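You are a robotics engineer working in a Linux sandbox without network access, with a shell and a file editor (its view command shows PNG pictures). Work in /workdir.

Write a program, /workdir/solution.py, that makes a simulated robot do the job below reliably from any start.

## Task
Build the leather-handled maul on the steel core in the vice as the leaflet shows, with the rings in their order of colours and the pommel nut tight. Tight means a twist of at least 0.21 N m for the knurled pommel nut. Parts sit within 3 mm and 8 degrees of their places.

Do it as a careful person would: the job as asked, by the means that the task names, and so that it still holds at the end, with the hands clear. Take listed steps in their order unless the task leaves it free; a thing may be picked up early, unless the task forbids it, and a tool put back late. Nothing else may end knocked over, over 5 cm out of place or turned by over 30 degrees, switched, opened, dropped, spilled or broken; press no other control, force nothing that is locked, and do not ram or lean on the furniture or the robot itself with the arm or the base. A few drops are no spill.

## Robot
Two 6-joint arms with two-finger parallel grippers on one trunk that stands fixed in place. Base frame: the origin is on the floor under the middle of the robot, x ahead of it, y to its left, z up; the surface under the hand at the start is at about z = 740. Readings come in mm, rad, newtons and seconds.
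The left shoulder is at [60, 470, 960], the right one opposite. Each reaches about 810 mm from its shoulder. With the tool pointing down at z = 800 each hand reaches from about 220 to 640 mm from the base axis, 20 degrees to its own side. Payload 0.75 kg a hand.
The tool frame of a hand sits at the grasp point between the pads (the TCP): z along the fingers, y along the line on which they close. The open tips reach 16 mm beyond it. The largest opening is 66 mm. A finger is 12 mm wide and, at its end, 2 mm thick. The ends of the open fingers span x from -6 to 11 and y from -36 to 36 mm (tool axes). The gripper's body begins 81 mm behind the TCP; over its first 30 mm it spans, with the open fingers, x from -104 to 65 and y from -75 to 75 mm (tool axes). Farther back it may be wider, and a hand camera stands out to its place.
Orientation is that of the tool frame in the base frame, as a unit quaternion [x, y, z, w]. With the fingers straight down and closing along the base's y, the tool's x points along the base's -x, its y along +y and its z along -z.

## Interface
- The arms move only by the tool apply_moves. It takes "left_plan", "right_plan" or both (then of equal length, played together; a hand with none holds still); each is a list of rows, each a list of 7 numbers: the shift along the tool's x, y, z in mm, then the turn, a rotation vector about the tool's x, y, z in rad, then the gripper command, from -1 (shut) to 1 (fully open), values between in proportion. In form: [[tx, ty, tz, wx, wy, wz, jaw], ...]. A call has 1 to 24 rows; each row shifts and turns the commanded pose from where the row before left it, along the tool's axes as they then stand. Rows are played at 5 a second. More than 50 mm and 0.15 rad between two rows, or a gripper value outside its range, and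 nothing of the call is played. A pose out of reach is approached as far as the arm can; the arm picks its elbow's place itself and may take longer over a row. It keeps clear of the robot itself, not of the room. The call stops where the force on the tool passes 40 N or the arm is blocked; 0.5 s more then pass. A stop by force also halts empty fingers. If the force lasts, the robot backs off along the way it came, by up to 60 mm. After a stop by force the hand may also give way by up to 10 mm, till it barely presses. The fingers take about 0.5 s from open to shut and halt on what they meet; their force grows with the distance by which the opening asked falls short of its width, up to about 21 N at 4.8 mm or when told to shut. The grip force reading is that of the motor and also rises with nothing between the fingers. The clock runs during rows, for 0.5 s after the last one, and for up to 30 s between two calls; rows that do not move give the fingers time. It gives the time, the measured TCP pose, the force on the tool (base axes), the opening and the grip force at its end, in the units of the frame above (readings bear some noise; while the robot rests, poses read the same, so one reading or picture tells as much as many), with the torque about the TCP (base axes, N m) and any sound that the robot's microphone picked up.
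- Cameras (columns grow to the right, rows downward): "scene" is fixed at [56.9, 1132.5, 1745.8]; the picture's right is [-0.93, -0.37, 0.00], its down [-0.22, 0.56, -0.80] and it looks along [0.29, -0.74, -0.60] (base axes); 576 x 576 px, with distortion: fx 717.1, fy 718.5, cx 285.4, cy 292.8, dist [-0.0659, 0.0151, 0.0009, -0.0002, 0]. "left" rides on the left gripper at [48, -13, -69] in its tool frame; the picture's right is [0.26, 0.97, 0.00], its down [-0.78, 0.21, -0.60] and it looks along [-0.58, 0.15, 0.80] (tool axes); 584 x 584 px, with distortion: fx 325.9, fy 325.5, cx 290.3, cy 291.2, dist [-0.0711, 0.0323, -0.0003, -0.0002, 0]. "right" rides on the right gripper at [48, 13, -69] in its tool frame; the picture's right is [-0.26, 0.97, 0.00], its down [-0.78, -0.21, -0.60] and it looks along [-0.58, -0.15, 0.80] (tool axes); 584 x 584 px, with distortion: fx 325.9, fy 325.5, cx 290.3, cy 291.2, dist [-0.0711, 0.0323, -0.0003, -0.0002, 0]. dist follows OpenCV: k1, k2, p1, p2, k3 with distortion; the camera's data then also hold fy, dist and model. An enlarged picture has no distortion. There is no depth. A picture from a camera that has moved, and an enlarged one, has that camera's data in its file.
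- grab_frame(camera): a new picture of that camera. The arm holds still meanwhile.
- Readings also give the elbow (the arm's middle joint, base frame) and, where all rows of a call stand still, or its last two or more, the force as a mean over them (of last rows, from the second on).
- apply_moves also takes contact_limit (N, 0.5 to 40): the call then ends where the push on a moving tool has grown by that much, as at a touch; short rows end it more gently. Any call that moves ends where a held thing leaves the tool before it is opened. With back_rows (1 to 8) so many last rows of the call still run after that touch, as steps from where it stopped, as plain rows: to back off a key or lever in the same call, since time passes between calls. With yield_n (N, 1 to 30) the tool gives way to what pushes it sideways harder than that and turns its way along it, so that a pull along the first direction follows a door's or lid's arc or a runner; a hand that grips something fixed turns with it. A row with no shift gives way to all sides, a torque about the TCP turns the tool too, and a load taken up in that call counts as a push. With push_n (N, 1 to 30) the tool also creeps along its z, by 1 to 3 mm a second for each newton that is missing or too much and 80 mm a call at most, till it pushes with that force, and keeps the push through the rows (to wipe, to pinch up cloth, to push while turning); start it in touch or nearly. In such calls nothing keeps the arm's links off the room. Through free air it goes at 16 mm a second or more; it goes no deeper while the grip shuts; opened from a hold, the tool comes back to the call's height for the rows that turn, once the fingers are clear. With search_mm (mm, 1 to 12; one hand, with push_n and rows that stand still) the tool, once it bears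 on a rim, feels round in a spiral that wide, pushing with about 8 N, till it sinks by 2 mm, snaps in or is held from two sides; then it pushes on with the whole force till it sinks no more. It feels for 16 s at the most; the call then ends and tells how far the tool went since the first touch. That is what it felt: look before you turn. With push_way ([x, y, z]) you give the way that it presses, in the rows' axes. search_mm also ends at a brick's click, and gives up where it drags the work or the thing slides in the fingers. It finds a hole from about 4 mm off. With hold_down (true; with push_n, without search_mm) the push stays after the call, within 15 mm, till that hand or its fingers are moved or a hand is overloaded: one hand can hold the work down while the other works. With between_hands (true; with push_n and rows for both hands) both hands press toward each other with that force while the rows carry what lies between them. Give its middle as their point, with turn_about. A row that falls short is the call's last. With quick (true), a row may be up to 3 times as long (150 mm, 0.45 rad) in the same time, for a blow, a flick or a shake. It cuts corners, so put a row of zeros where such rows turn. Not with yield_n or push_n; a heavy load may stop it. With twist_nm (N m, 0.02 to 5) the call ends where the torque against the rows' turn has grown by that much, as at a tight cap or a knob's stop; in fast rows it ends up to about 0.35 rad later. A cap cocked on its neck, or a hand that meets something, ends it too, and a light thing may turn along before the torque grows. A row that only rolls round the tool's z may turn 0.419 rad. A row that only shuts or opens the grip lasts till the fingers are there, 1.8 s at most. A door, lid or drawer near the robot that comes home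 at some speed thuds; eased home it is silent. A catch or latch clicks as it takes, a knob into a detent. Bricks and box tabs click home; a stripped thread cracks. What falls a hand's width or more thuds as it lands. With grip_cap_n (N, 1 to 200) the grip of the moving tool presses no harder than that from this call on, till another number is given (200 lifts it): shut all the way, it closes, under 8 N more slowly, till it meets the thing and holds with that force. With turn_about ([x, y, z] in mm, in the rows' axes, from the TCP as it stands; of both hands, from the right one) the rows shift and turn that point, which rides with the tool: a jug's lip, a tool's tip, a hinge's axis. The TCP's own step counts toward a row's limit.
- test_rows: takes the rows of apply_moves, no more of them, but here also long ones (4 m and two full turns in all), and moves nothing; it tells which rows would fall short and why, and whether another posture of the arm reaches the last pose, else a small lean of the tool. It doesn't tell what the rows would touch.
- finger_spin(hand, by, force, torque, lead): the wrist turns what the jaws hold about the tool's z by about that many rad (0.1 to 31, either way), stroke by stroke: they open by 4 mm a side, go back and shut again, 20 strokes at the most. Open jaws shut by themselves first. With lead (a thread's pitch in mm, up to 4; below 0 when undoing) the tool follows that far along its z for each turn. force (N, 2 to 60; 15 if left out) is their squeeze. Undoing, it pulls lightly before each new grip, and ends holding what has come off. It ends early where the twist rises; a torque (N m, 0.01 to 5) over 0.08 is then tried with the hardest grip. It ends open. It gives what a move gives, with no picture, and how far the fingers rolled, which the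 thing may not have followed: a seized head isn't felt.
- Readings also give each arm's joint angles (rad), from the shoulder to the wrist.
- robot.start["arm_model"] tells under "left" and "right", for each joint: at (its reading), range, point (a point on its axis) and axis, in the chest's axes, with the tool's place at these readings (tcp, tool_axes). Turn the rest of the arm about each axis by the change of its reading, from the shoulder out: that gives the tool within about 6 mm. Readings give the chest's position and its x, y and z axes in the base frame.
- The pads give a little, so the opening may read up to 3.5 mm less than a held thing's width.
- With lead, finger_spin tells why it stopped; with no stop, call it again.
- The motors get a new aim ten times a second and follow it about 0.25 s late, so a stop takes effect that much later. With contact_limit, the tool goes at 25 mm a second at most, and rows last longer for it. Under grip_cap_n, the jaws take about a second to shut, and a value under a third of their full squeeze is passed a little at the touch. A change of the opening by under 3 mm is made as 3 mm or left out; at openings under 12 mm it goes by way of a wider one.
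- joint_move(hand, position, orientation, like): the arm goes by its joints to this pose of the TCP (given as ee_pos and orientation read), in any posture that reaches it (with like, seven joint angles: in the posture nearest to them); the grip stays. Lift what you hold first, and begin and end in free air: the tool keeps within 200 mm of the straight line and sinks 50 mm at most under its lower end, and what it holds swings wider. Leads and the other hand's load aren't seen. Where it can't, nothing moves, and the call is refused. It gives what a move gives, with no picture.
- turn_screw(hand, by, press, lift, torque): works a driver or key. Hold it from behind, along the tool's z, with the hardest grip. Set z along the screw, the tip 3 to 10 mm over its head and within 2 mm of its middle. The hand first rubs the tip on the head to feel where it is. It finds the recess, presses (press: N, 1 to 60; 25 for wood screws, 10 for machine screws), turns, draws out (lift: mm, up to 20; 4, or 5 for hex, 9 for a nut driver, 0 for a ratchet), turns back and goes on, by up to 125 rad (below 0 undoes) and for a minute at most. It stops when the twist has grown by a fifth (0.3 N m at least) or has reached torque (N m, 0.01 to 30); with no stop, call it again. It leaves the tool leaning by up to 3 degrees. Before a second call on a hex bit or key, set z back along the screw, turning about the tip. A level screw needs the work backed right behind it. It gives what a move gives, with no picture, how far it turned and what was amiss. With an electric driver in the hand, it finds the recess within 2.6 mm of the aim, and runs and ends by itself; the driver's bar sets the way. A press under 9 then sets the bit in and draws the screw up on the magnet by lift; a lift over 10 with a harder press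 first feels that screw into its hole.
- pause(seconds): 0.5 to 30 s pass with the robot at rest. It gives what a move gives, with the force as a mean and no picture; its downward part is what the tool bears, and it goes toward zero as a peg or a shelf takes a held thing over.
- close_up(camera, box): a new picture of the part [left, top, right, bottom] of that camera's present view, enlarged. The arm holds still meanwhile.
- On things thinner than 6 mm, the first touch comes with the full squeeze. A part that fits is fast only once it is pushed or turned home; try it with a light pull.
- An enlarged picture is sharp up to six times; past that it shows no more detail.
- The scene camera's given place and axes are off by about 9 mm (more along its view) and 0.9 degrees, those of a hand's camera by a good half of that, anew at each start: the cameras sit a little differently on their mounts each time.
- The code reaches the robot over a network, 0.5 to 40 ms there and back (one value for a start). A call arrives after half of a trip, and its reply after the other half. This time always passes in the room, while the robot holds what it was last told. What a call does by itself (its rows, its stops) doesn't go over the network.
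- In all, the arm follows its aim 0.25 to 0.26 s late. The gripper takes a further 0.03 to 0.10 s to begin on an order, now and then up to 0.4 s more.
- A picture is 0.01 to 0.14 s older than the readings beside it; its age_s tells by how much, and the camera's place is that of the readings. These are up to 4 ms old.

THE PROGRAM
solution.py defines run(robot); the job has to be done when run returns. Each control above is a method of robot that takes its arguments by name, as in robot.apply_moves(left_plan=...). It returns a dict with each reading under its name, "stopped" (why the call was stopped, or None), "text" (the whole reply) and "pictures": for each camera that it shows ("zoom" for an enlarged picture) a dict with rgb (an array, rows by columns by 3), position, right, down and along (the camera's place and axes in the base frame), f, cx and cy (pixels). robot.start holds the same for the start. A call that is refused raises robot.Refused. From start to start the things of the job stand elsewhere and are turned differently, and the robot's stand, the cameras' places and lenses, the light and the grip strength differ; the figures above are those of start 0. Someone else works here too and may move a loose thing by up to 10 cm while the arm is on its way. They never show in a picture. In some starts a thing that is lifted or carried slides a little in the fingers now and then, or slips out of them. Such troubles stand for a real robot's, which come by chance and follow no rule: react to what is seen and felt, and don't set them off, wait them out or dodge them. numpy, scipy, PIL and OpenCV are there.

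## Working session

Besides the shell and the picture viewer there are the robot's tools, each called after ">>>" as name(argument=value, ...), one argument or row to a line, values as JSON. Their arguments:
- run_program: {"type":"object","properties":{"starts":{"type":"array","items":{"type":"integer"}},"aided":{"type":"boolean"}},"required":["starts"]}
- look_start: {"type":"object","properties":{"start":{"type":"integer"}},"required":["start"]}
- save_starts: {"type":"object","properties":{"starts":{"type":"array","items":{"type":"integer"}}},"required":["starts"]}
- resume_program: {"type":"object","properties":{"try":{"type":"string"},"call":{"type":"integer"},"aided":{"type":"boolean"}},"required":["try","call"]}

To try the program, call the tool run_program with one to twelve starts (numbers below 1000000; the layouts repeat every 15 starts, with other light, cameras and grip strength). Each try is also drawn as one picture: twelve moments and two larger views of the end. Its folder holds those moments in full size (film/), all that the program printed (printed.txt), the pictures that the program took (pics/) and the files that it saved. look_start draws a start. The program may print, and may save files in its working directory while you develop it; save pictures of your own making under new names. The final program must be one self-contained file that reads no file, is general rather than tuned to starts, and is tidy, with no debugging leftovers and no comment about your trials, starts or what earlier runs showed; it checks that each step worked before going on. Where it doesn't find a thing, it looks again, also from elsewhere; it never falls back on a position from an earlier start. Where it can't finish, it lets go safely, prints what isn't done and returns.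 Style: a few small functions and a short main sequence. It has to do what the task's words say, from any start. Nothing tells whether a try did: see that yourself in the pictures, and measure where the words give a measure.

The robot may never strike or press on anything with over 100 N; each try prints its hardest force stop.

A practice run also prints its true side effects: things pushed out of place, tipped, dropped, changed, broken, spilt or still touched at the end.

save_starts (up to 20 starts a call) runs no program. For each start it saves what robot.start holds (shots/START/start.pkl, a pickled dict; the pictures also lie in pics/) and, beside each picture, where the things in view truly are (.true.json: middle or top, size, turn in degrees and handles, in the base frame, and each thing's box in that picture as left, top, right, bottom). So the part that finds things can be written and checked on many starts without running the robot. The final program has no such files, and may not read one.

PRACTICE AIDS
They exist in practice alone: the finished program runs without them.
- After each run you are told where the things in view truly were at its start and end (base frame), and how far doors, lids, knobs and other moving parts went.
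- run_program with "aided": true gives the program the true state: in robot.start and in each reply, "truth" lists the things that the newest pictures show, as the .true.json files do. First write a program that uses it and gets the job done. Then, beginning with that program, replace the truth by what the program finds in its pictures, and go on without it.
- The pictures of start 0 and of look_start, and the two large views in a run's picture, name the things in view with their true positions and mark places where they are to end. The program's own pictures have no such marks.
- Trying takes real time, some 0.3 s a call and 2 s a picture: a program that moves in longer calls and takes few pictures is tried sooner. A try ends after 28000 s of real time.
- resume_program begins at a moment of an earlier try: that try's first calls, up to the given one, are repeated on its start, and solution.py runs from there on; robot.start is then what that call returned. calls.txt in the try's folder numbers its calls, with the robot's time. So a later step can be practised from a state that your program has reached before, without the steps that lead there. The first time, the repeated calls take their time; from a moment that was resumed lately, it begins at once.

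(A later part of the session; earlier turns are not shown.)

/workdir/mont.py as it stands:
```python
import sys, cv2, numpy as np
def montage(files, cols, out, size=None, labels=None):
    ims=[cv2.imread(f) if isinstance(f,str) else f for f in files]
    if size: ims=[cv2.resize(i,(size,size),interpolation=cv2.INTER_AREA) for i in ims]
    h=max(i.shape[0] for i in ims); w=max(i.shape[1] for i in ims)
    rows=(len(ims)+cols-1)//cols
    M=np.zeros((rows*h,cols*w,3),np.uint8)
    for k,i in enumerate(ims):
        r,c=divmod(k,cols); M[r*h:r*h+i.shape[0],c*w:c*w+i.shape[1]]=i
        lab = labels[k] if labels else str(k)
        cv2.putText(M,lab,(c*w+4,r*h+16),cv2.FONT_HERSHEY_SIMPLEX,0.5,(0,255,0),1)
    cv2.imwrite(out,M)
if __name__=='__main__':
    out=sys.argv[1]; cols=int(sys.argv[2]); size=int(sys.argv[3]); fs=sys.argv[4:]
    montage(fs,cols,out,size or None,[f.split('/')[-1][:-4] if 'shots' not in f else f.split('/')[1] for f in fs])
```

View /workdir/v/a.png

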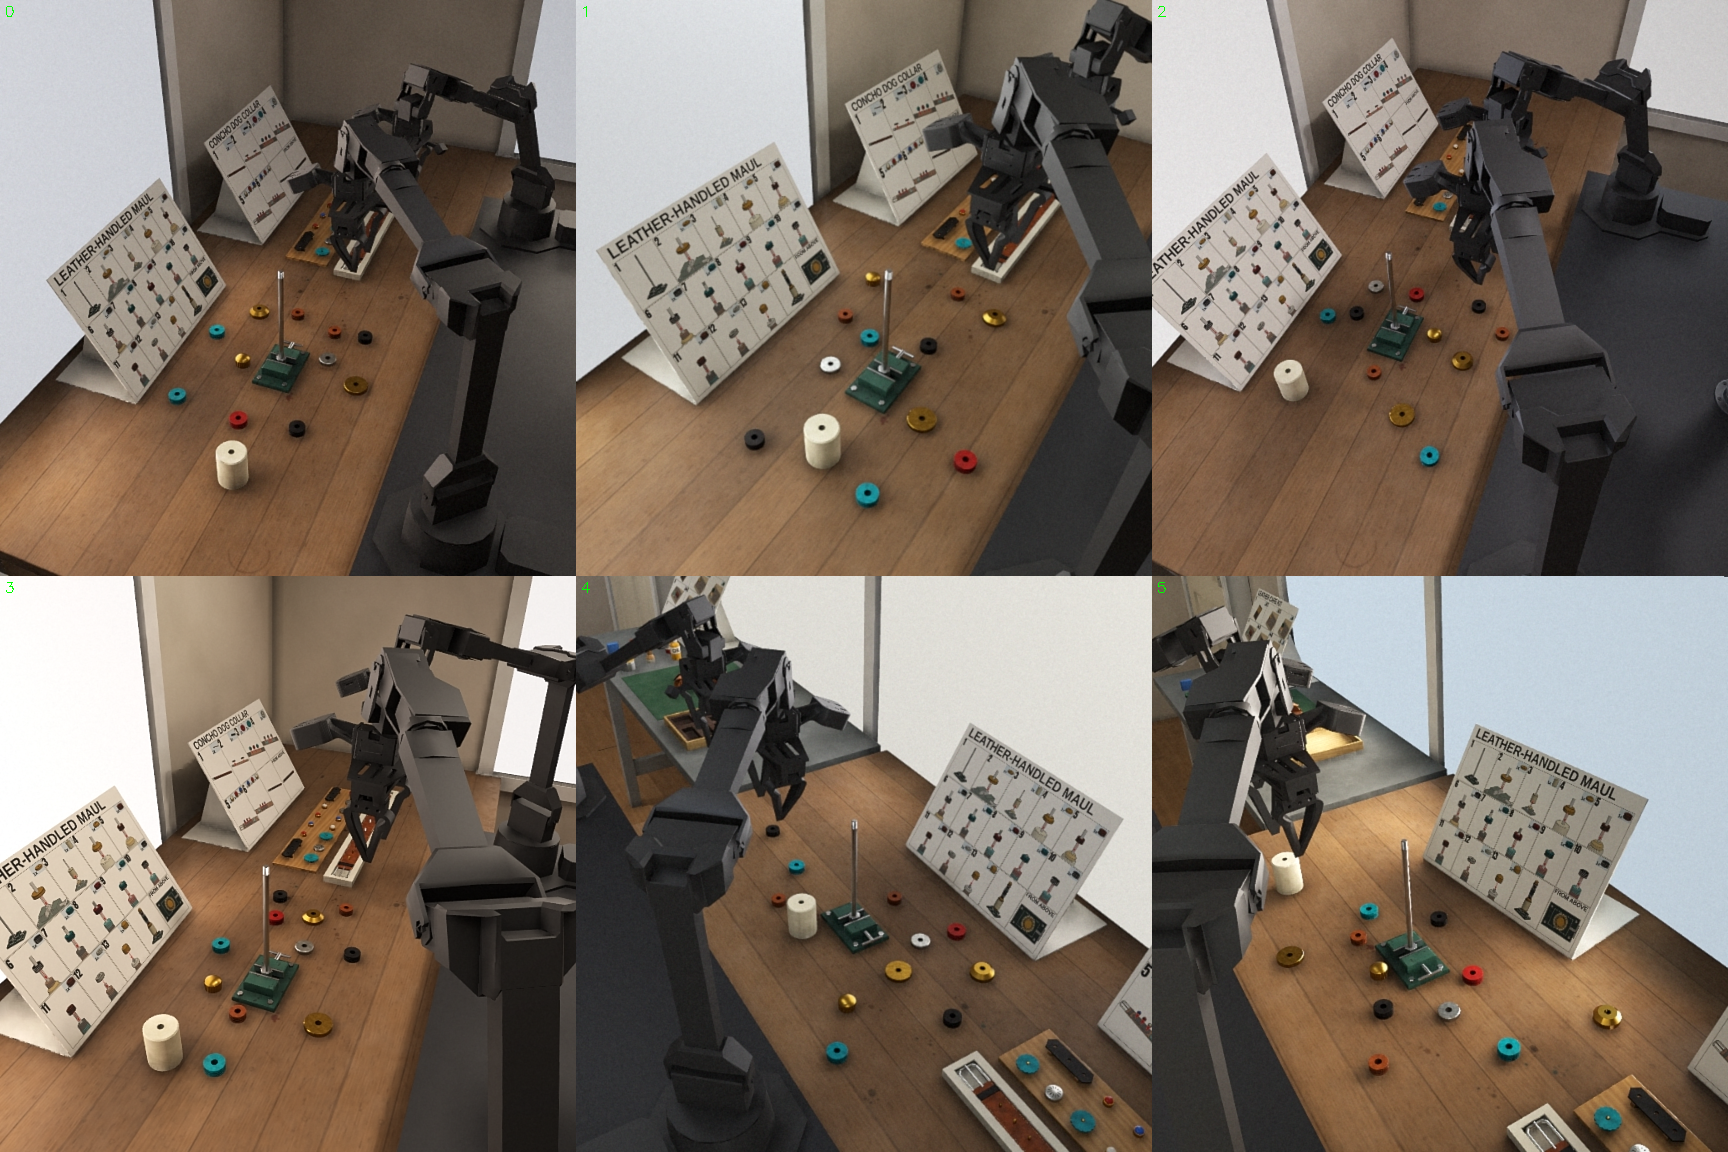

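View /workdir/v/b.png

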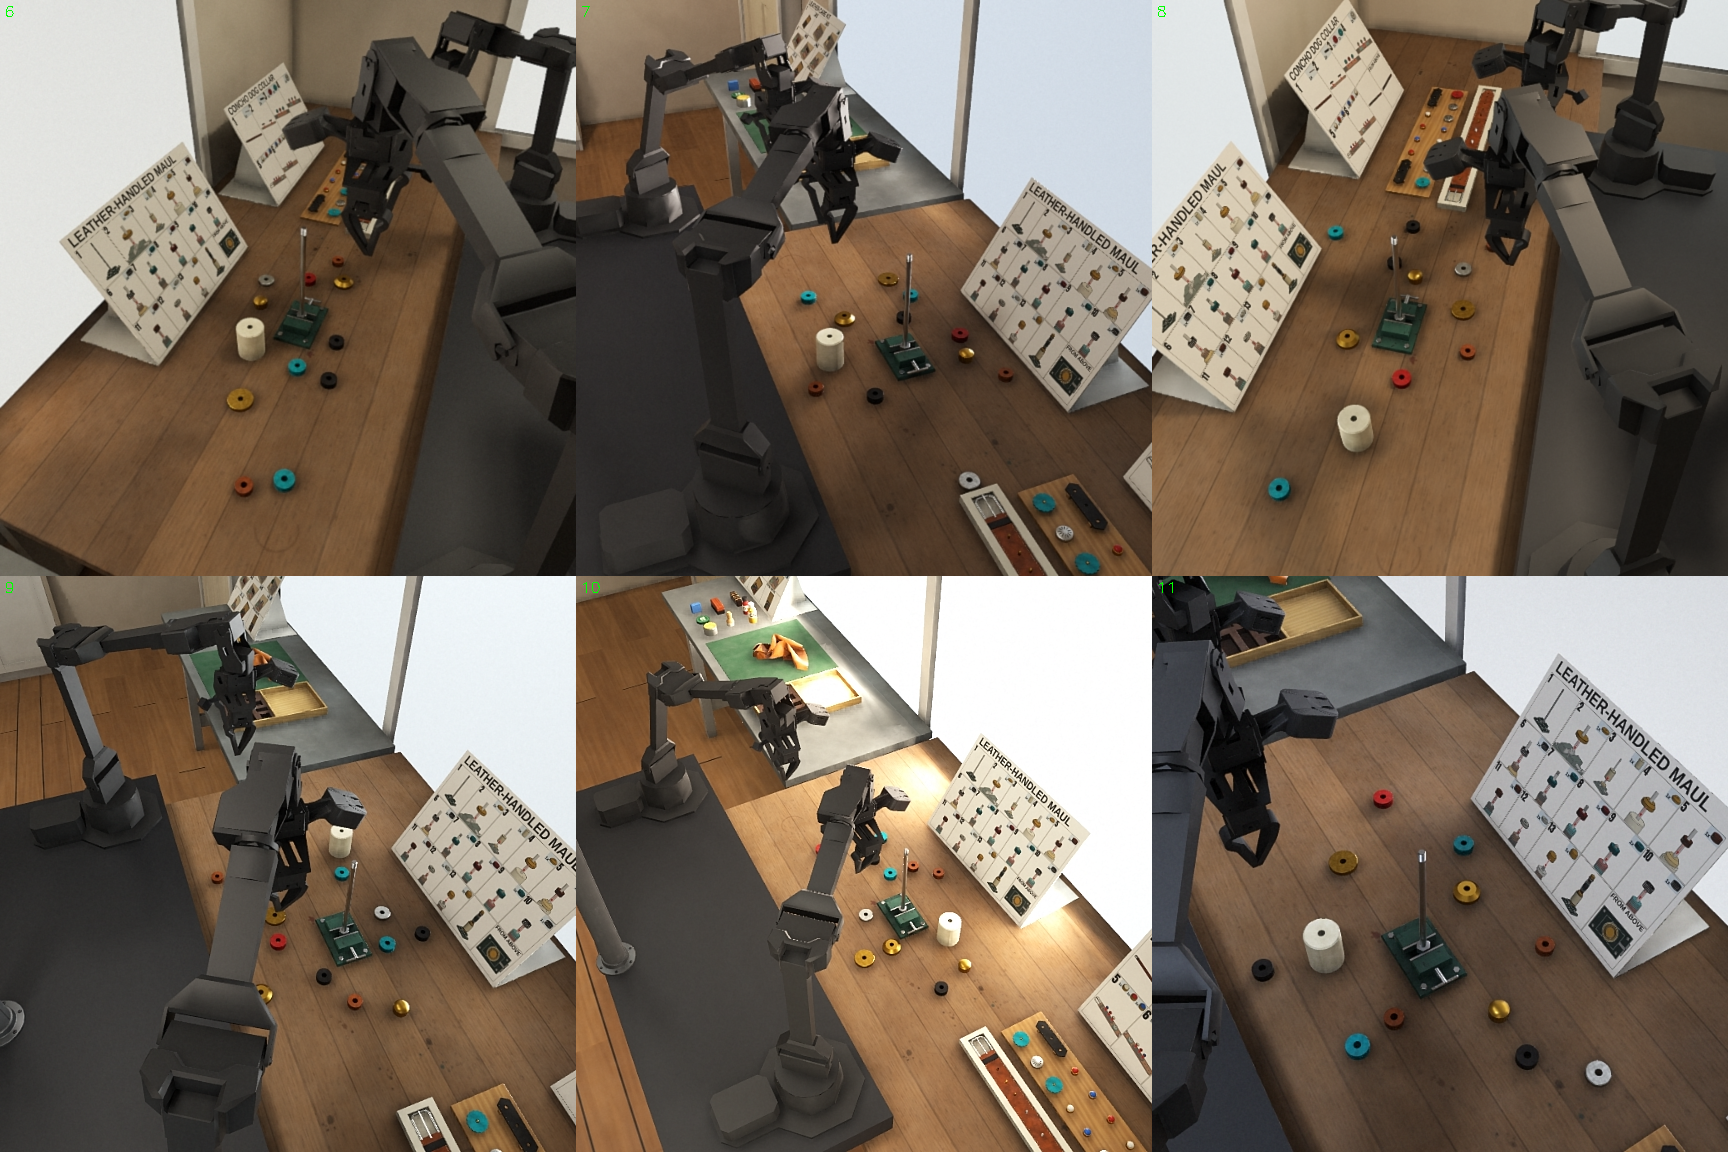

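View /workdir/v/c.png

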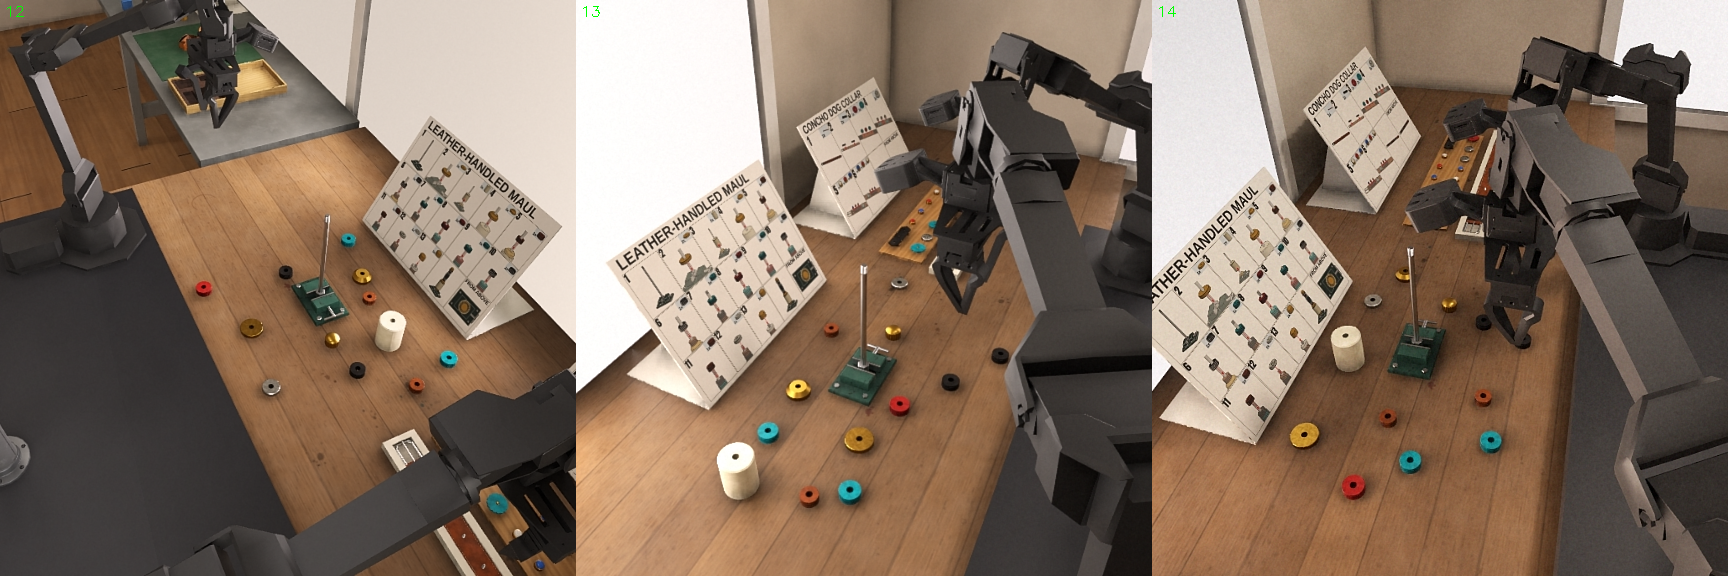

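```bash
cd /workdir; cat > solution.py <<'EOF'
import pickle, time, numpy as np
from scipy.spatial.transform import Rotation as Rot
def show(tag,r,h='left'):
    print(tag, r.get('clock'), r.get(h+'_ee_pos'), np.round((Rot.from_quat(r[h+'_orientation'])*Rot.from_quat([0,1,0,0]).inv()).as_rotvec(degrees=True),2), r.get(h+'_ft_force'), r.get(h+'_finger_gap'), r['stopped'], list(r['pictures'].keys()), round(time.time()-T0,1))
def run(robot):
    global T0; T0=time.time()
    show('start',robot.start)
    r=robot.apply_moves(left_plan=[[0,0,0,0,0,0,1]]); show('zero',r); print(r['text']); print(r.keys())
    r=robot.apply_moves(left_plan=[[0,0,0,0,0,0,1]]); show('zero',r)
    r=robot.apply_moves(left_plan=[[0,25,0,0,0,0,1]]*4); show('y100',r)
    r=robot.apply_moves(left_plan=[[0,0,0,0,0,0,1]]*3); show('zero',r)
    r=robot.apply_moves(left_plan=[[0,0,25,0,0,0,1]]*4); show('z100',r)
    r=robot.apply_moves(left_plan=[[0,0,0,0,0,0,1]]*3); show('zero',r)
    for i in range(5):
        r=robot.apply_moves(left_plan=[[0,1,0,0,0,0,1]]); show('y1',r)
    for i in range(8):
        r=robot.apply_moves(left_plan=[[0,-1,0,0,0,0,1]]); show('y-1',r)
    for i in range(5):
        r=robot.apply_moves(left_plan=[[1,0,0,0,0,0,1]]); show('x1',r)
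    for i in range(8):
        r=robot.apply_moves(left_plan=[[-1,0,0,0,0,0,1]]); show('x-1',r)
    for i in range(5):
        r=robot.apply_moves(left_plan=[[0,0,1,0,0,0,1]]); show('z1',r)
    for i in range(8):
        r=robot.apply_moves(left_plan=[[0,0,-1,0,0,0,1]]); show('z-1',r)
    r=robot.grab_frame(camera='left'); print(r['text'], r.keys(), time.time()-T0)
    r=robot.test_rows(left_plan=[[-200,0,0,0,0,0,1],[-200,0,0,0,0,0,1],[-200,0,0,0,0,0,1]]); print(r['text'], r.keys())
    r=robot.joint_move(hand='left',position=[450,300,900],orientation=[0,1,0,0]); show('jm',r); print(r['text'])
    r=robot.pause(seconds=1); show('pause',r); print(r['text'])
    r=robot.close_up(camera='scene', box=[130,250,330,450]); print(time.time()-T0)
    r=robot.grab_frame(camera='scene');print(time.time()-T0)
EOF
```

```text
(no output)
```

>>> run_program(
  starts=[0],
)

```text
start 0: the program ran to its end; ended at 37 s after 51 calls; force stops 0; side effects: none; picture: runs/003_start0/film.png
truly, at the start (base frame, mm): wide brass washer middle [306.0, 114.0, 744.0], turned -59.0 degrees; maul head middle [439.0, 413.0, 775.0], turned -57.0 degrees; tapered brass ferrule middle [582.0, -34.0, 748.0], turned -111.0 degrees; leather handle ring middle [398.0, -26.0, 747.0], turned 73.0 degrees; leather handle ring middle [331.0, -34.0, 747.0], turned 64.0 degrees; leather handle ring middle [639.0, 68.0, 747.0], turned -12.0 degrees; leather handle ring middle [486.0, 289.0, 747.0], turned -86.0 degrees; leather handle ring middle [625.0, 275.0, 747.0], turned -153.0 degrees; leather handle ring middle [374.0, 268.0, 747.0], turned 91.0 degrees; leather handle ring middle [496.0, -56.0, 747.0], turned -60.0 degrees; steel butt ring middle [384.0, 61.0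, 745.0], turned 169.0 degrees; knurled pommel nut middle [547.0, 134.0, 751.0], turned -38.0 degrees
truly, at the end (base frame, mm): wide brass washer middle [306.0, 114.0, 744.0], turned -59.0 degrees; maul head middle [439.0, 413.0, 775.0], turned -57.0 degrees; tapered brass ferrule middle [582.0, -34.0, 748.0], turned -111.0 degrees; leather handle ring middle [398.0, -26.0, 747.0], turned 73.0 degrees; leather handle ring middle [331.0, -34.0, 747.0], turned 64.0 degrees; leather handle ring middle [639.0, 68.0, 747.0], turned -12.0 degrees; leather handle ring middle [486.0, 289.0, 747.0], turned -86.0 degrees; leather handle ring middle [625.0, 275.0, 747.0], turned -153.0 degrees; leather handle ring middle [374.0, 268.0, 747.0], turned 91.0 degrees; leather handle ring middle [496.0, -56.0, 747.0], turned -60.0 degrees; steel butt ring middle [384.0, 61.0, 745.0], turned 169.0 degrees; knurled pommel nut middle [547.0, 134.0, 751.0], turned -38.0 degrees; maul leaflet middle [791.0, 111.0, 873.0], turned -89.0 degrees
[290.5, 300.8, 1027.9] [ 0.57  0.57 -0.11] [-0.6, -0.5, -1.0] 66.1 None [] 7.3
z-1 31.6 [290.5, 300.9, 1027.9] [ 0.57  0.69 -0.11] [-0.4, 0.6, -0.1] 66.1 None [] 7.6
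z-1 32.4 [290.0, 301.3, 1028.0] [ 0.69  0.8  -0.11] [-0.3, 0.2, -0.8] 66.1 None [] 7.7
z-1 33.1 [289.8, 301.6, 1027.8] [ 0.8   0.92 -0.11] [-1.3, 1.1, -2.1] 66.1 None [] 7.9
z-1 33.8 [289.9, 301.6, 1029.3] [ 0.8   0.92 -0.11] [-2.4, 1.9, -1.0] 66.1 None [] 8.1
z-1 34.5 [289.9, 301.6, 1030.6] [ 0.69  0.92 -0.11] [-2.0, 1.2, -1.4] 66.1 None [] 8.2
taken dict_keys(['stopped', 'text', 'taken', 'pictures']) 8.719230890274048
left hand would fall short: row 2, 3 (row 2: the arm is stretched; short by 122.0 mm and 0.0 rad; no clear posture reaches the last pose from here) dict_keys(['stopped', 'text', 'left hand would fall short', 'pictures'])
jm 35.9 [443.2, 301.1, 893.0] [0.69 1.26 0.  ] [-2.6, 0.8, -0.3] 66.1 None [] 9.2
clock: 35.9
left_ee_pos: [443.2, 301.1, 893.0]
left_orientation: [0.0, 1.0, 0.006, -0.011]
left_ft_force: [-2.6, 0.8, -0.3]
left_moment: [0.04, 0.05, 0.04]
left_finger_gap: 66.1
left_grip_force: 0.1
left_joint angles: [0.415, 0.332, 0.0, 1.693, -0.002, 1.143, 0.415]
left_elbow: [201.1, 408.0, 1223.9]
right_ee_pos: [282.0, -62.5, 1125.6]
right_orientation: [-0.004, 1.0, -0.009, -0.007]
right_ft_force: [-0.2, 0.0, -0.6]
right_moment: [-0.02, 0.01, -0.01]
right_finger_gap: 66.1
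right_grip_force: 0.0
right_joint angles: [1.07, 0.517, 0.0, 0.592, 0.003, 2.056, 1.065]
right_elbow: [155.9, -294.9, 1191.1]
chest position: [0.1, 0.2, 960.0]
chest axes: [[1.0, 0.0, 0.0], [0.0, 1.0, 0.0], [0.0, 0.0, 1.0]]
pause 37.4 [443.8, 300.7, 892.8] [ 0.57  1.15 -0.11] [-3.1, 1.9, 0.0] 66.1 None [] 9.4
clock: 37.4
left_ee_pos: [443.8, 300.7, 892.8]
left_orientation: [0.001, 1.0, 0.005, -0.01]
left_ft_force: [-3.1, 1.9, 0.0]
left_mean force: [-3.29, 1.15, -0.05]
left_moment: [0.05, 0.02, 0.02]
left_finger_gap: 66.1
left_grip_force: 0.0
left_joint angles: [0.415, 0.333, 0.0, 1.691, -0.002, 1.141, 0.415]
left_elbow: [201.1, 408.0, 1223.9]
right_ee_pos: [282.0, -62.5, 1125.6]
right_orientation: [-0.004, 1.0, -0.009, -0.007]
right_ft_force: [0.2, 0.8, -0.1]
right_mean force: [0.08, 0.19, 0.04]
right_moment: [-0.03, 0.04, -0.01]
right_finger_gap: 66.1
right_grip_force: 0.1
right_joint angles: [1.07, 0.517, 0.0, 0.592, 0.003, 2.056, 1.065]
right_elbow: [155.9, -294.9, 1191.1]
chest position: [0.1, 0.2, 960.0]
chest axes: [[1.0, 0.0, 0.0], [0.0, 1.0, 0.0], [0.0, 0.0, 1.0]]
10.039841890335083
10.480299234390259
```

```bash
cd /workdir; d=$(ls -d runs/* | tail -1); cat $d/printed.txt; ls $d/pics
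```

```text
start 0.0 [290.5, 203.1, 1127.8] [ 0.8   0.8  -0.11] [0.0, 0.1, -0.1] 66.1 None ['scene', 'right', 'left'] 0.0
zero 0.8 [290.7, 203.2, 1127.8] [ 0.8   0.69 -0.11] [1.0, 0.2, 0.9] 66.1 None [] 0.2
clock: 0.8
left_ee_pos: [290.7, 203.2, 1127.8]
left_orientation: [0.001, 1.0, 0.007, -0.006]
left_ft_force: [1.0, 0.2, 0.9]
left_mean force: [0.73, -0.36, 0.56]
left_moment: [0.03, 0.02, -0.01]
left_finger_gap: 66.1
left_grip_force: 0.0
left_joint angles: [0.859, 0.016, 0.0, 1.325, 0.0, 1.82, 0.855]
left_elbow: [102.0, 421.1, 1258.9]
right_ee_pos: [281.6, -62.9, 1126.0]
right_orientation: [-0.004, 1.0, -0.01, -0.007]
right_ft_force: [-2.5, -3.8, -2.4]
right_mean force: [-1.83, -3.2, -1.8]
right_moment: [0.03, -0.06, -0.01]
right_finger_gap: 66.1
right_grip_force: 0.1
right_joint angles: [1.072, 0.517, 0.0, 0.588, 0.003, 2.059, 1.065]
right_elbow: [156.0, -293.9, 1191.3]
left joints allow a turn about the tool's z of: [3.84, -2.094]
chest position: [0.1, 0.2, 960.0]
chest axes: [[1.0, 0.0, 0.0], [0.0, 1.0, 0.0], [0.0, 0.0, 1.0]]
dict_keys(['stopped', 'text', 'clock', 'left_ee_pos', 'left_orientation', 'left_ft_force', 'left_mean force', 'left_moment', 'left_finger_gap', 'left_grip_force', 'left_joint angles', 'left_elbow', 'right_ee_pos', 'right_orientation', 'right_ft_force', 'right_mean force', 'right_moment', 'right_finger_gap', 'right_grip_force', 'right_joint angles', 'right_elbow', "left joints allow a turn about the tool's z of", 'chest position', 'chest axes', 'pictures'])
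zero 1.5 [290.7, 203.2, 1127.7] [ 0.8   0.69 -0.11] [1.0, -1.8, -0.4] 66.1 None [] 0.3
y100 2.8 [291.7, 300.7, 1128.9] [ 0.69  0.8  -0.11] [2.0, -1.1, 2.3] 66.1 None [] 0.6
zero 3.9 [291.2, 301.2, 1128.0] [ 0.69  0.92 -0.11] [1.8, -2.2, 2.6] 66.1 None [] 0.8
z100 5.2 [288.5, 303.7, 1030.0] [ 0.57  0.8  -0.23] [2.2, -2.3, 1.8] 66.1 None [] 1.1
zero 6.4 [288.4, 303.7, 1029.3] [ 0.57  0.8  -0.23] [2.4, -1.5, 0.9] 66.1 None [] 1.5
y1 7.1 [288.4, 303.8, 1029.2] [ 0.57  0.8  -0.23] [1.6, -1.5, 0.8] 66.1 None [] 1.7
y1 7.8 [288.7, 303.9, 1029.1] [ 0.57  0.69 -0.23] [2.2, -2.1, 2.0] 66.1 None [] 1.8
y1 8.5 [289.1, 305.1, 1028.7] [ 0.57  0.8  -0.23] [1.6, -1.9, 1.2] 66.1 None [] 2.0
y1 9.3 [289.5, 305.8, 1028.7] [ 0.57  0.8  -0.23] [1.6, -2.1, 1.4] 66.1 None [] 2.1
y1 10.0 [289.9, 306.6, 1028.4] [ 0.57  0.8  -0.23] [2.2, -2.6, 0.3] 66.1 None [] 2.3
y-1 10.7 [289.6, 306.8, 1028.2] [ 0.69  0.8  -0.23] [1.4, -1.2, 0.8] 66.1 None [] 2.4
y-1 11.4 [289.5, 306.8, 1028.2] [ 0.69  0.8  -0.23] [1.9, -0.8, 0.4] 66.1 None [] 2.7
y-1 12.2 [289.5, 306.8, 1028.1] [ 0.69  0.8  -0.23] [0.0, 0.2, 0.2] 66.1 None [] 2.9
y-1 12.9 [289.4, 306.7, 1028.1] [0.69 0.8  0.  ] [1.3, -0.5, 0.0] 66.1 None [] 3.1
y-1 13.6 [289.0, 306.1, 1028.1] [0.69 0.8  0.  ] [0.5, 1.0, -1.1] 66.1 None [] 3.2
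y-1 14.3 [288.7, 305.0, 1028.4] [0.69 0.8  0.  ] [-0.3, 1.3, -1.3] 66.1 None [] 3.4
y-1 15.0 [287.9, 304.5, 1028.1] [0.69 0.8  0.  ] [-0.8, 0.6, -1.5] 66.1 None [] 3.5
y-1 15.8 [287.7, 304.0, 1028.2] [0.69 0.8  0.  ] [-1.4, 1.5, -1.7] 66.1 None [] 3.7
x1 16.5 [287.1, 303.0, 1028.5] [0.69 0.8  0.  ] [-1.6, 1.7, -1.4] 66.1 None [] 4.0
x1 17.2 [286.3, 302.2, 1028.6] [0.69 0.8  0.  ] [0.2, 1.4, -0.9] 66.1 None [] 4.1
x1 17.9 [286.2, 302.1, 1028.6] [0.69 0.8  0.  ] [1.6, -0.5, 1.0] 66.1 None [] 4.3
x1 18.6 [286.1, 302.1, 1028.7] [0.69 0.8  0.  ] [1.1, -0.5, 0.6] 66.1 None [] 4.4
x1 19.4 [285.9, 301.8, 1028.7] [0.69 0.8  0.  ] [2.7, -0.1, 0.3] 66.1 None [] 4.6
x-1 20.1 [285.9, 301.8, 1028.7] [0.69 0.8  0.  ] [1.4, -0.4, -0.8] 66.1 None [] 4.7
x-1 20.8 [285.9, 301.9, 1028.6] [0.69 0.8  0.  ] [-0.6, 0.2, -1.7] 66.1 None [] 4.9
x-1 21.5 [286.0, 301.8, 1028.7] [0.69 0.8  0.  ] [-1.6, 0.0, -0.4] 66.1 None [] 5.2
x-1 22.3 [286.0, 301.8, 1028.7] [0.69 0.8  0.  ] [-0.9, 0.5, 0.0] 66.1 None [] 5.3
x-1 23.0 [286.2, 301.8, 1028.4] [0.69 0.8  0.  ] [-2.0, 0.7, -0.6] 66.1 None [] 5.5
x-1 23.7 [286.6, 301.6, 1028.3] [ 0.69  0.92 -0.23] [-2.6, 1.3, -1.3] 66.1 None [] 5.6
x-1 24.4 [287.9, 301.7, 1028.1] [ 0.8   0.92 -0.23] [-1.9, 1.3, -1.7] 66.1 None [] 5.8
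x-1 25.1 [289.2, 301.6, 1028.8] [ 0.69  0.8  -0.23] [-2.8, 1.5, -2.1] 66.1 None [] 5.9
z1 25.9 [289.5, 301.5, 1028.9] [ 0.69  0.8  -0.23] [-2.1, 0.9, -0.7] 66.1 None [] 6.1
z1 26.6 [290.0, 301.4, 1028.8] [ 0.57  0.69 -0.23] [-1.3, 1.7, 0.0] 66.1 None [] 6.4
z1 27.3 [290.8, 300.8, 1028.2] [ 0.46  0.57 -0.23] [-1.3, 0.6, 0.6] 66.1 None [] 6.5
z1 28.0 [291.5, 300.0, 1028.1] [ 0.34  0.34 -0.23] [0.5, -1.3, 2.1] 66.1 None [] 6.7
z1 28.8 [291.5, 300.1, 1028.0] [ 0.46  0.46 -0.23] [0.1, -0.2, 0.7] 66.1 None [] 6.8
z-1 29.5 [291.5, 300.1, 1027.9] [ 0.46  0.46 -0.23] [0.3, -0.3, 0.2] 66.1 None [] 7.0
z-1 30.2 [291.1, 300.4, 1027.8] [ 0.46  0.46 -0.23] [-0.6, -0.4, -0.4] 66.1 None [] 7.1
z-1 30.9 [290.5, 300.8, 1027.9] [ 0.57  0.57 -0.11] [-0.6, -0.5, -1.0] 66.1 None [] 7.3
z-1 31.6 [290.5, 300.9, 1027.9] [ 0.57  0.69 -0.11] [-0.4, 0.6, -0.1] 66.1 None [] 7.6
z-1 32.4 [290.0, 301.3, 1028.0] [ 0.69  0.8  -0.11] [-0.3, 0.2, -0.8] 66.1 None [] 7.7
z-1 33.1 [289.8, 301.6, 1027.8] [ 0.8   0.92 -0.11] [-1.3, 1.1, -2.1] 66.1 None [] 7.9
z-1 33.8 [289.9, 301.6, 1029.3] [ 0.8   0.92 -0.11] [-2.4, 1.9, -1.0] 66.1 None [] 8.1
z-1 34.5 [289.9, 301.6, 1030.6] [ 0.69  0.92 -0.11] [-2.0, 1.2, -1.4] 66.1 None [] 8.2
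taken dict_keys(['stopped', 'text', 'taken', 'pictures']) 8.719230890274048
left hand would fall short: row 2, 3 (row 2: the arm is stretched; short by 122.0 mm and 0.0 rad; no clear posture reaches the last pose from here) dict_keys(['stopped', 'text', 'left hand would fall short', 'pictures'])
jm 35.9 [443.2, 301.1, 893.0] [0.69 1.26 0.  ] [-2.6, 0.8, -0.3] 66.1 None [] 9.2
clock: 35.9
left_ee_pos: [443.2, 301.1, 893.0]
left_orientation: [0.0, 1.0, 0.006, -0.011]
left_ft_force: [-2.6, 0.8, -0.3]
left_moment: [0.04, 0.05, 0.04]
left_finger_gap: 66.1
left_grip_force: 0.1
left_joint angles: [0.415, 0.332, 0.0, 1.693, -0.002, 1.143, 0.415]
left_elbow: [201.1, 408.0, 1223.9]
right_ee_pos: [282.0, -62.5, 1125.6]
right_orientation: [-0.004, 1.0, -0.009, -0.007]
right_ft_force: [-0.2, 0.0, -0.6]
right_moment: [-0.02, 0.01, -0.01]
right_finger_gap: 66.1
right_grip_force: 0.0
right_joint angles: [1.07, 0.517, 0.0, 0.592, 0.003, 2.056, 1.065]
right_elbow: [155.9, -294.9, 1191.1]
chest position: [0.1, 0.2, 960.0]
chest axes: [[1.0, 0.0, 0.0], [0.0, 1.0, 0.0], [0.0, 0.0, 1.0]]
pause 37.4 [443.8, 300.7, 892.8] [ 0.57  1.15 -0.11] [-3.1, 1.9, 0.0] 66.1 None [] 9.4
clock: 37.4
left_ee_pos: [443.8, 300.7, 892.8]
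left_orientation: [0.001, 1.0, 0.005, -0.01]
left_ft_force: [-3.1, 1.9, 0.0]
left_mean force: [-3.29, 1.15, -0.05]
left_moment: [0.05, 0.02, 0.02]
left_finger_gap: 66.1
left_grip_force: 0.0
left_joint angles: [0.415, 0.333, 0.0, 1.691, -0.002, 1.141, 0.415]
left_elbow: [201.1, 408.0, 1223.9]
right_ee_pos: [282.0, -62.5, 1125.6]
right_orientation: [-0.004, 1.0, -0.009, -0.007]
right_ft_force: [0.2, 0.8, -0.1]
right_mean force: [0.08, 0.19, 0.04]
right_moment: [-0.03, 0.04, -0.01]
right_finger_gap: 66.1
right_grip_force: 0.1
right_joint angles: [1.07, 0.517, 0.0, 0.592, 0.003, 2.056, 1.065]
right_elbow: [155.9, -294.9, 1191.1]
chest position: [0.1, 0.2, 960.0]
chest axes: [[1.0, 0.0, 0.0], [0.0, 1.0, 0.0], [0.0, 0.0, 1.0]]
10.039841890335083
10.480299234390259
000_left.json
000_left.png
000_right.json
000_right.png
000_scene.json
000_scene.png
052_left.json
052_left.png
057_zoom.json
057_zoom.png
058_scene.json
058_scene.png
```

```bash
cd /workdir; cat > devlib.py <<'EOF'
import pickle, time, numpy as np, cv2
from scipy.spatial.transform import Rotation as Rot
DOWN=Rot.from_quat([0,1,0,0])
def ori(yaw=0,tilt=0,roll=0):
    return Rot.from_euler('z',yaw,degrees=True)*DOWN*Rot.from_euler('y',tilt,degrees=True)*Rot.from_euler('x',roll,degrees=True)
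class Dev:
    def __init__(s,robot):
        s.robot=robot; s.r=robot.start; s.log=[]; s.jaw={'left':1,'right':1}
    def call(s,name,**k):
        r=getattr(s.robot,name)(**k)
        if 'clock' in r: s.r=r
        return r
    def pose(s,h): return np.array(s.r[h+'_ee_pos']),Rot.from_quat(s.r[h+'_orientation'])
    def rows(s,h,p,R,step=30,astep=0.12):
        p0,R0=s.pose(h); p=np.array(p,float); R=R0 if R is None else R
        w=(R0.inv()*R).as_rotvec(); n=int(max(1,np.ceil(np.linalg.norm(p-p0)/step),np.ceil(np.linalg.norm(w)/astep)))
        return [list((R0*Rot.from_rotvec(w*i/n)).inv().apply((p-p0)/n))+list(w/n)+[s.jaw[h]] for i in range(n)]
    def go(s,h,p,R=None,step=30,still=2,**k):
        rows=s.rows(h,p,R,step)+[[0]*6+[s.jaw[h]]]*still
        for i in range(0,len(rows),24):
            r=s.call('apply_moves',**{h+'_plan':[[float(x) for x in q] for q in rows[i:i+24]]},**k)
            if r['stopped']: print('STOP',r['stopped']); break
        return r
    def grip(s,h,j,**k):
        s.jaw[h]=j; return s.call('apply_moves',**{h+'_plan':[[0]*6+[j]]*3},**k)
    def shot(s,cam,tag='',box=None):
        r=s.robot.grab_frame(camera=cam) if box is None else s.robot.close_up(camera=cam,box=box)
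        pic=r['pictures'][cam if box is None else 'zoom']
        s.log.append(dict(tag=tag,cam=cam,box=box,pic=pic,read={k:v for k,v in s.r.items() if k not in('pictures','text')},truth=r.get('truth')))
        return pic
    def save(s):
        pickle.dump(dict(start=s.robot.start,log=s.log),open('log.pkl','wb'))
EOF
cat > exp1.py <<'EOF'
def run(robot):
    d=Dev(robot); rng=np.random.default_rng(1)
    T=robot.start['truth']; c=np.mean([t['centre'] for t in T if 'collar' not in t['name']],0)
    d.go('right',[250,-450,1120],ori(0))
    for h,sg in (('left',1),('right',-1)):
        for i in range(30):
            z=rng.uniform(1050,1150); x=rng.uniform(260,450); y=c[1]*0.5+sg*rng.uniform(-20,300)
            R=ori(-sg*rng.uniform(-40,100),rng.uniform(-25,25),rng.uniform(-15,15))
            d.go(h,[x,y,z],R); d.shot(h,'hi')
        d.go(h,[260,c[1]+sg*150,1050],ori(0)); d.go(h,[260,c[1]+sg*150,900],ori(0))
        for i in range(15):
            z=rng.uniform(850,950); x=rng.uniform(230,300); y=c[1]*0.5+sg*rng.uniform(0,300)
            R=ori(-sg*rng.uniform(-10,50),rng.uniform(-5,20),rng.uniform(-10,10))
            d.go(h,[x,y,z],R); d.shot(h,'lo')
        d.go(h,[250,sg*450,1120],ori(0))
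    d.shot('scene')
    d.save()
EOF
cat devlib.py exp1.py > solution.py
```

```text
(no output)
```

>>> run_program(
  starts=[0,5,11],
  aided=true,
)

```text
start 0: the program ran to its end; ended at 221 s after 188 calls; force stops 0; side effects: none; picture: runs/004_start0/film.png
truly, at the start (base frame, mm): wide brass washer middle [306.0, 114.0, 744.0], turned -59.0 degrees; maul head middle [439.0, 413.0, 775.0], turned -57.0 degrees; tapered brass ferrule middle [582.0, -34.0, 748.0], turned -111.0 degrees; leather handle ring middle [398.0, -26.0, 747.0], turned 73.0 degrees; leather handle ring middle [331.0, -34.0, 747.0], turned 64.0 degrees; leather handle ring middle [639.0, 68.0, 747.0], turned -12.0 degrees; leather handle ring middle [486.0, 289.0, 747.0], turned -86.0 degrees; leather handle ring middle [625.0, 275.0, 747.0], turned -153.0 degrees; leather handle ring middle [374.0, 268.0, 747.0], turned 91.0 degrees; leather handle ring middle [496.0, -56.0, 747.0], turned -60.0 degrees; steel butt ring middle [384.0, 61.0, 745.0], turned 169.0 degrees; knurled pommel nut middle [547.0, 134.0, 751.0], turned -38.0 degrees
truly, at the end (base frame, mm): wide brass washer middle [306.0, 114.0, 744.0], turned -59.0 degrees; maul head middle [439.0, 413.0, 775.0], turned -57.0 degrees; tapered brass ferrule middle [582.0, -34.0, 748.0], turned -111.0 degrees; leather handle ring middle [398.0, -26.0, 747.0], turned 73.0 degrees; leather handle ring middle [331.0, -34.0, 747.0], turned 64.0 degrees; leather handle ring middle [639.0, 68.0, 747.0], turned -12.0 degrees; leather handle ring middle [486.0, 289.0, 747.0], turned -86.0 degrees; leather handle ring middle [625.0, 275.0, 747.0], turned -153.0 degrees; leather handle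 ring middle [374.0, 268.0, 747.0], turned 91.0 degrees; leather handle ring middle [496.0, -56.0, 747.0], turned -60.0 degrees; steel butt ring middle [384.0, 61.0, 745.0], turned 169.0 degrees; knurled pommel nut middle [547.0, 134.0, 751.0], turned -38.0 degrees; dog collar middle [440.0, -512.0, 755.0], turned -90.0 degrees

start 5: the program ran to its end; ended at 229 s after 188 calls; force stops 0; side effects: none; picture: runs/004_start5/film.png
truly, at the start (base frame, mm): wide brass washer middle [287.0, 91.0, 744.0], turned -166.0 degrees; maul head middle [363.0, 293.0, 775.0], turned 152.0 degrees; tapered brass ferrule middle [658.0, -313.0, 748.0], turned -47.0 degrees; leather handle ring middle [312.0, -204.0, 747.0], turned 169.0 degrees; leather handle ring middle [368.0, -110.0, 747.0], turned 159.0 degrees; leather handle ring middle [489.0, -283.0, 747.0], turned 6.0 degrees; leather handle ring middle [531.0, -124.0, 747.0], turned 39.0 degrees; leather handle ring middle [460.0, 126.0, 747.0], turned -143.0 degrees; leather handle ring middle [561.0, 35.0, 747.0], turned -94.0 degrees; leather handle ring middle [410.0, 68.0, 747.0], turned 86.0 degrees; steel butt ring middle [454.0, -170.0, 745.0], turned 140.0 degrees; knurled pommel nut middle [401.0, -30.0, 751.0], turned 148.0 degrees
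truly, at the end (base frame, mm): wide brass washer middle [287.0, 91.0, 744.0], turned -166.0 degrees; maul head middle [363.0, 293.0, 775.0], turned 152.0 degrees; tapered brass ferrule middle [658.0, -313.0, 748.0], turned -47.0 degrees; leather handle ring middle [312.0, -204.0, 747.0], turned 169.0 degrees; leather handle ring middle [368.0, -110.0, 747.0], turned 159.0 degrees; leather handle ring middle [489.0, -283.0, 747.0], turned 6.0 degrees; leather handle ring middle [531.0, -124.0, 747.0], turned 39.0 degrees; leather handle ring middle [460.0, 126.0, 747.0], turned -143.0 degrees; steel butt ring middle [454.0, -170.0, 745.0], turned 140.0 degrees; knurled pommel nut middle [401.0, -30.0, 751.0], turned 148.0 degrees

start 11: the program ran to its end; ended at 223 s after 188 calls; force stops 0; side effects: none; picture: runs/004_start11/film.png
truly, at the start (base frame, mm): wide brass washer middle [438.0, 93.0, 744.0], turned 149.0 degrees; maul head middle [337.0, -60.0, 775.0], turned -85.0 degrees; tapered brass ferrule middle [584.0, -62.0, 748.0], turned -47.0 degrees; leather handle ring middle [633.0, -211.0, 747.0], turned 37.0 degrees; leather handle ring middle [244.0, -35.0, 747.0], turned 161.0 degrees; leather handle ring middle [312.0, -215.0, 747.0], turned -13.0 degrees; leather handle ring middle [563.0, 188.0, 747.0], turned 81.0 degrees; leather handle ring middle [631.0, 23.0, 747.0], turned -16.0 degrees; leather handle ring middle [507.0, -345.0, 747.0], turned -68.0 degrees; leather handle ring middle [376.0, -203.0, 747.0], turned -9.0 degrees; steel butt ring middle [578.0, -414.0, 745.0], turned 88.0 degrees; knurled pommel nut middle [511.0, -268.0, 751.0], turned 82.0 degrees
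truly, at the end (base frame, mm): wide brass washer middle [438.0, 93.0, 744.0], turned 149.0 degrees; maul head middle [337.0, -60.0, 775.0], turned -85.0 degrees; tapered brass ferrule middle [584.0, -62.0, 748.0], turned -47.0 degrees; leather handle ring middle [633.0, -211.0, 747.0], turned 37.0 degrees; leather handle ring middle [244.0, -35.0, 747.0], turned 161.0 degrees; leather handle ring middle [312.0, -215.0, 747.0], turned -13.0 degrees; leather handle ring middle [563.0, 188.0, 747.0], turned 81.0 degrees; leather handle ring middle [631.0, 23.0, 747.0], turned -16.0 degrees; leather handle ring middle [507.0, -345.0, 747.0], turned -68.0 degrees; leather handle ring middle [376.0, -203.0, 747.0], turned -9.0 degrees; steel butt ring middle [578.0, -414.0, 745.0], turned 88.0 degrees; knurled pommel nut middle [511.0, -268.0, 751.0], turned 82.0 degrees
```

```bash
cd /workdir; ls runs; d=$(ls -d runs/* | tail -1); cat $d/printed.txt; ls $d; du -sh runs; df -h .
```

```text
002_start0
003_start0
004_start0
004_start11
004_start5
calls.txt
film
film.png
log.pkl
pics
printed.txt
solution.py
427M	runs
Filesystem      Size  Used Avail Use% Mounted on
/dev/vda        252G  1.8G   80G   3% /
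```

```bash
cd /workdir; cat > vis.py <<'EOF'
import numpy as np, cv2, pickle
from scipy.spatial.transform import Rotation as Rot
from mont import montage
def camR(pic): 
    R=np.array([pic['right'],pic['down'],pic['along']]).T
    u,_,v=np.linalg.svd(R); return u@v
def KD(pic):
    return np.array([[pic['f'],0,pic['cx']],[0,pic.get('fy',pic['f']),pic['cy']],[0,0,1.]]), np.array(pic.get('dist',[0]*5),float)
def proj(pic,P,R=None,t=None):
    R=camR(pic) if R is None else R; t=pic['position'] if t is None else t
    Q=(np.atleast_2d(P)-t)@R; K,D=KD(pic)
    return cv2.projectPoints(Q.reshape(-1,1,3),np.zeros(3),np.zeros(3),K,D)[0].reshape(-1,2)
def bgr(pic): return np.ascontiguousarray(pic['rgb'][...,::-1]).copy()
EOF
python - <<'EOF'
from vis import *
L=pickle.load(open('runs/004_start0/log.pkl','rb'))
print({k:v for k,v in L['log'][0]['pic'].items() if k!='rgb'})
print(L['log'][0]['truth'][0])
ims=[]
for e in [L['log'][i] for i in (0,3,31,35,47,80)]:
    im=bgr(e['pic'])
    for t in L['start']['truth']:
        p=np.array(t['centre']); p[2]=t['foot_top_z'][1]
        u=proj(e['pic'],p)[0]
        if abs(u).max()<2000: cv2.circle(im,tuple(int(x) for x in u),3,(0,255,0),-1)
    ims.append(im)
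montage(ims,3,'v/a.png')
EOF
ls runs/004_start0/pics | head
```

```text
{'position': array([ 411.2,  151.1, 1162.5]), 'right': array([ 0.9456,  0.3247, -0.0195]), 'down': array([ 0.2426, -0.6639,  0.7074]), 'along': array([ 0.2166, -0.6737, -0.7065]), 'f': 325.9, 'cx': 290.3, 'cy': 291.2, 'fy': 325.5, 'dist': array([-0.0711,  0.0323, -0.0003, -0.0002,  0.    ]), 'model': 'radial', 'age_s': 0.046}
{'name': 'wide brass washer', 'centre': [306.0, 114.0, 744.0], 'size': [48.0, 48.0, 9.0], 'yaw': -59.0, 'tilt': 0, 'foot_top_z': [740.0, 749.0]}
000_left.json
000_left.png
000_right.json
000_right.png
000_scene.json
000_scene.png
004_left.json
004_left.png
006_left.json
006_left.png
```

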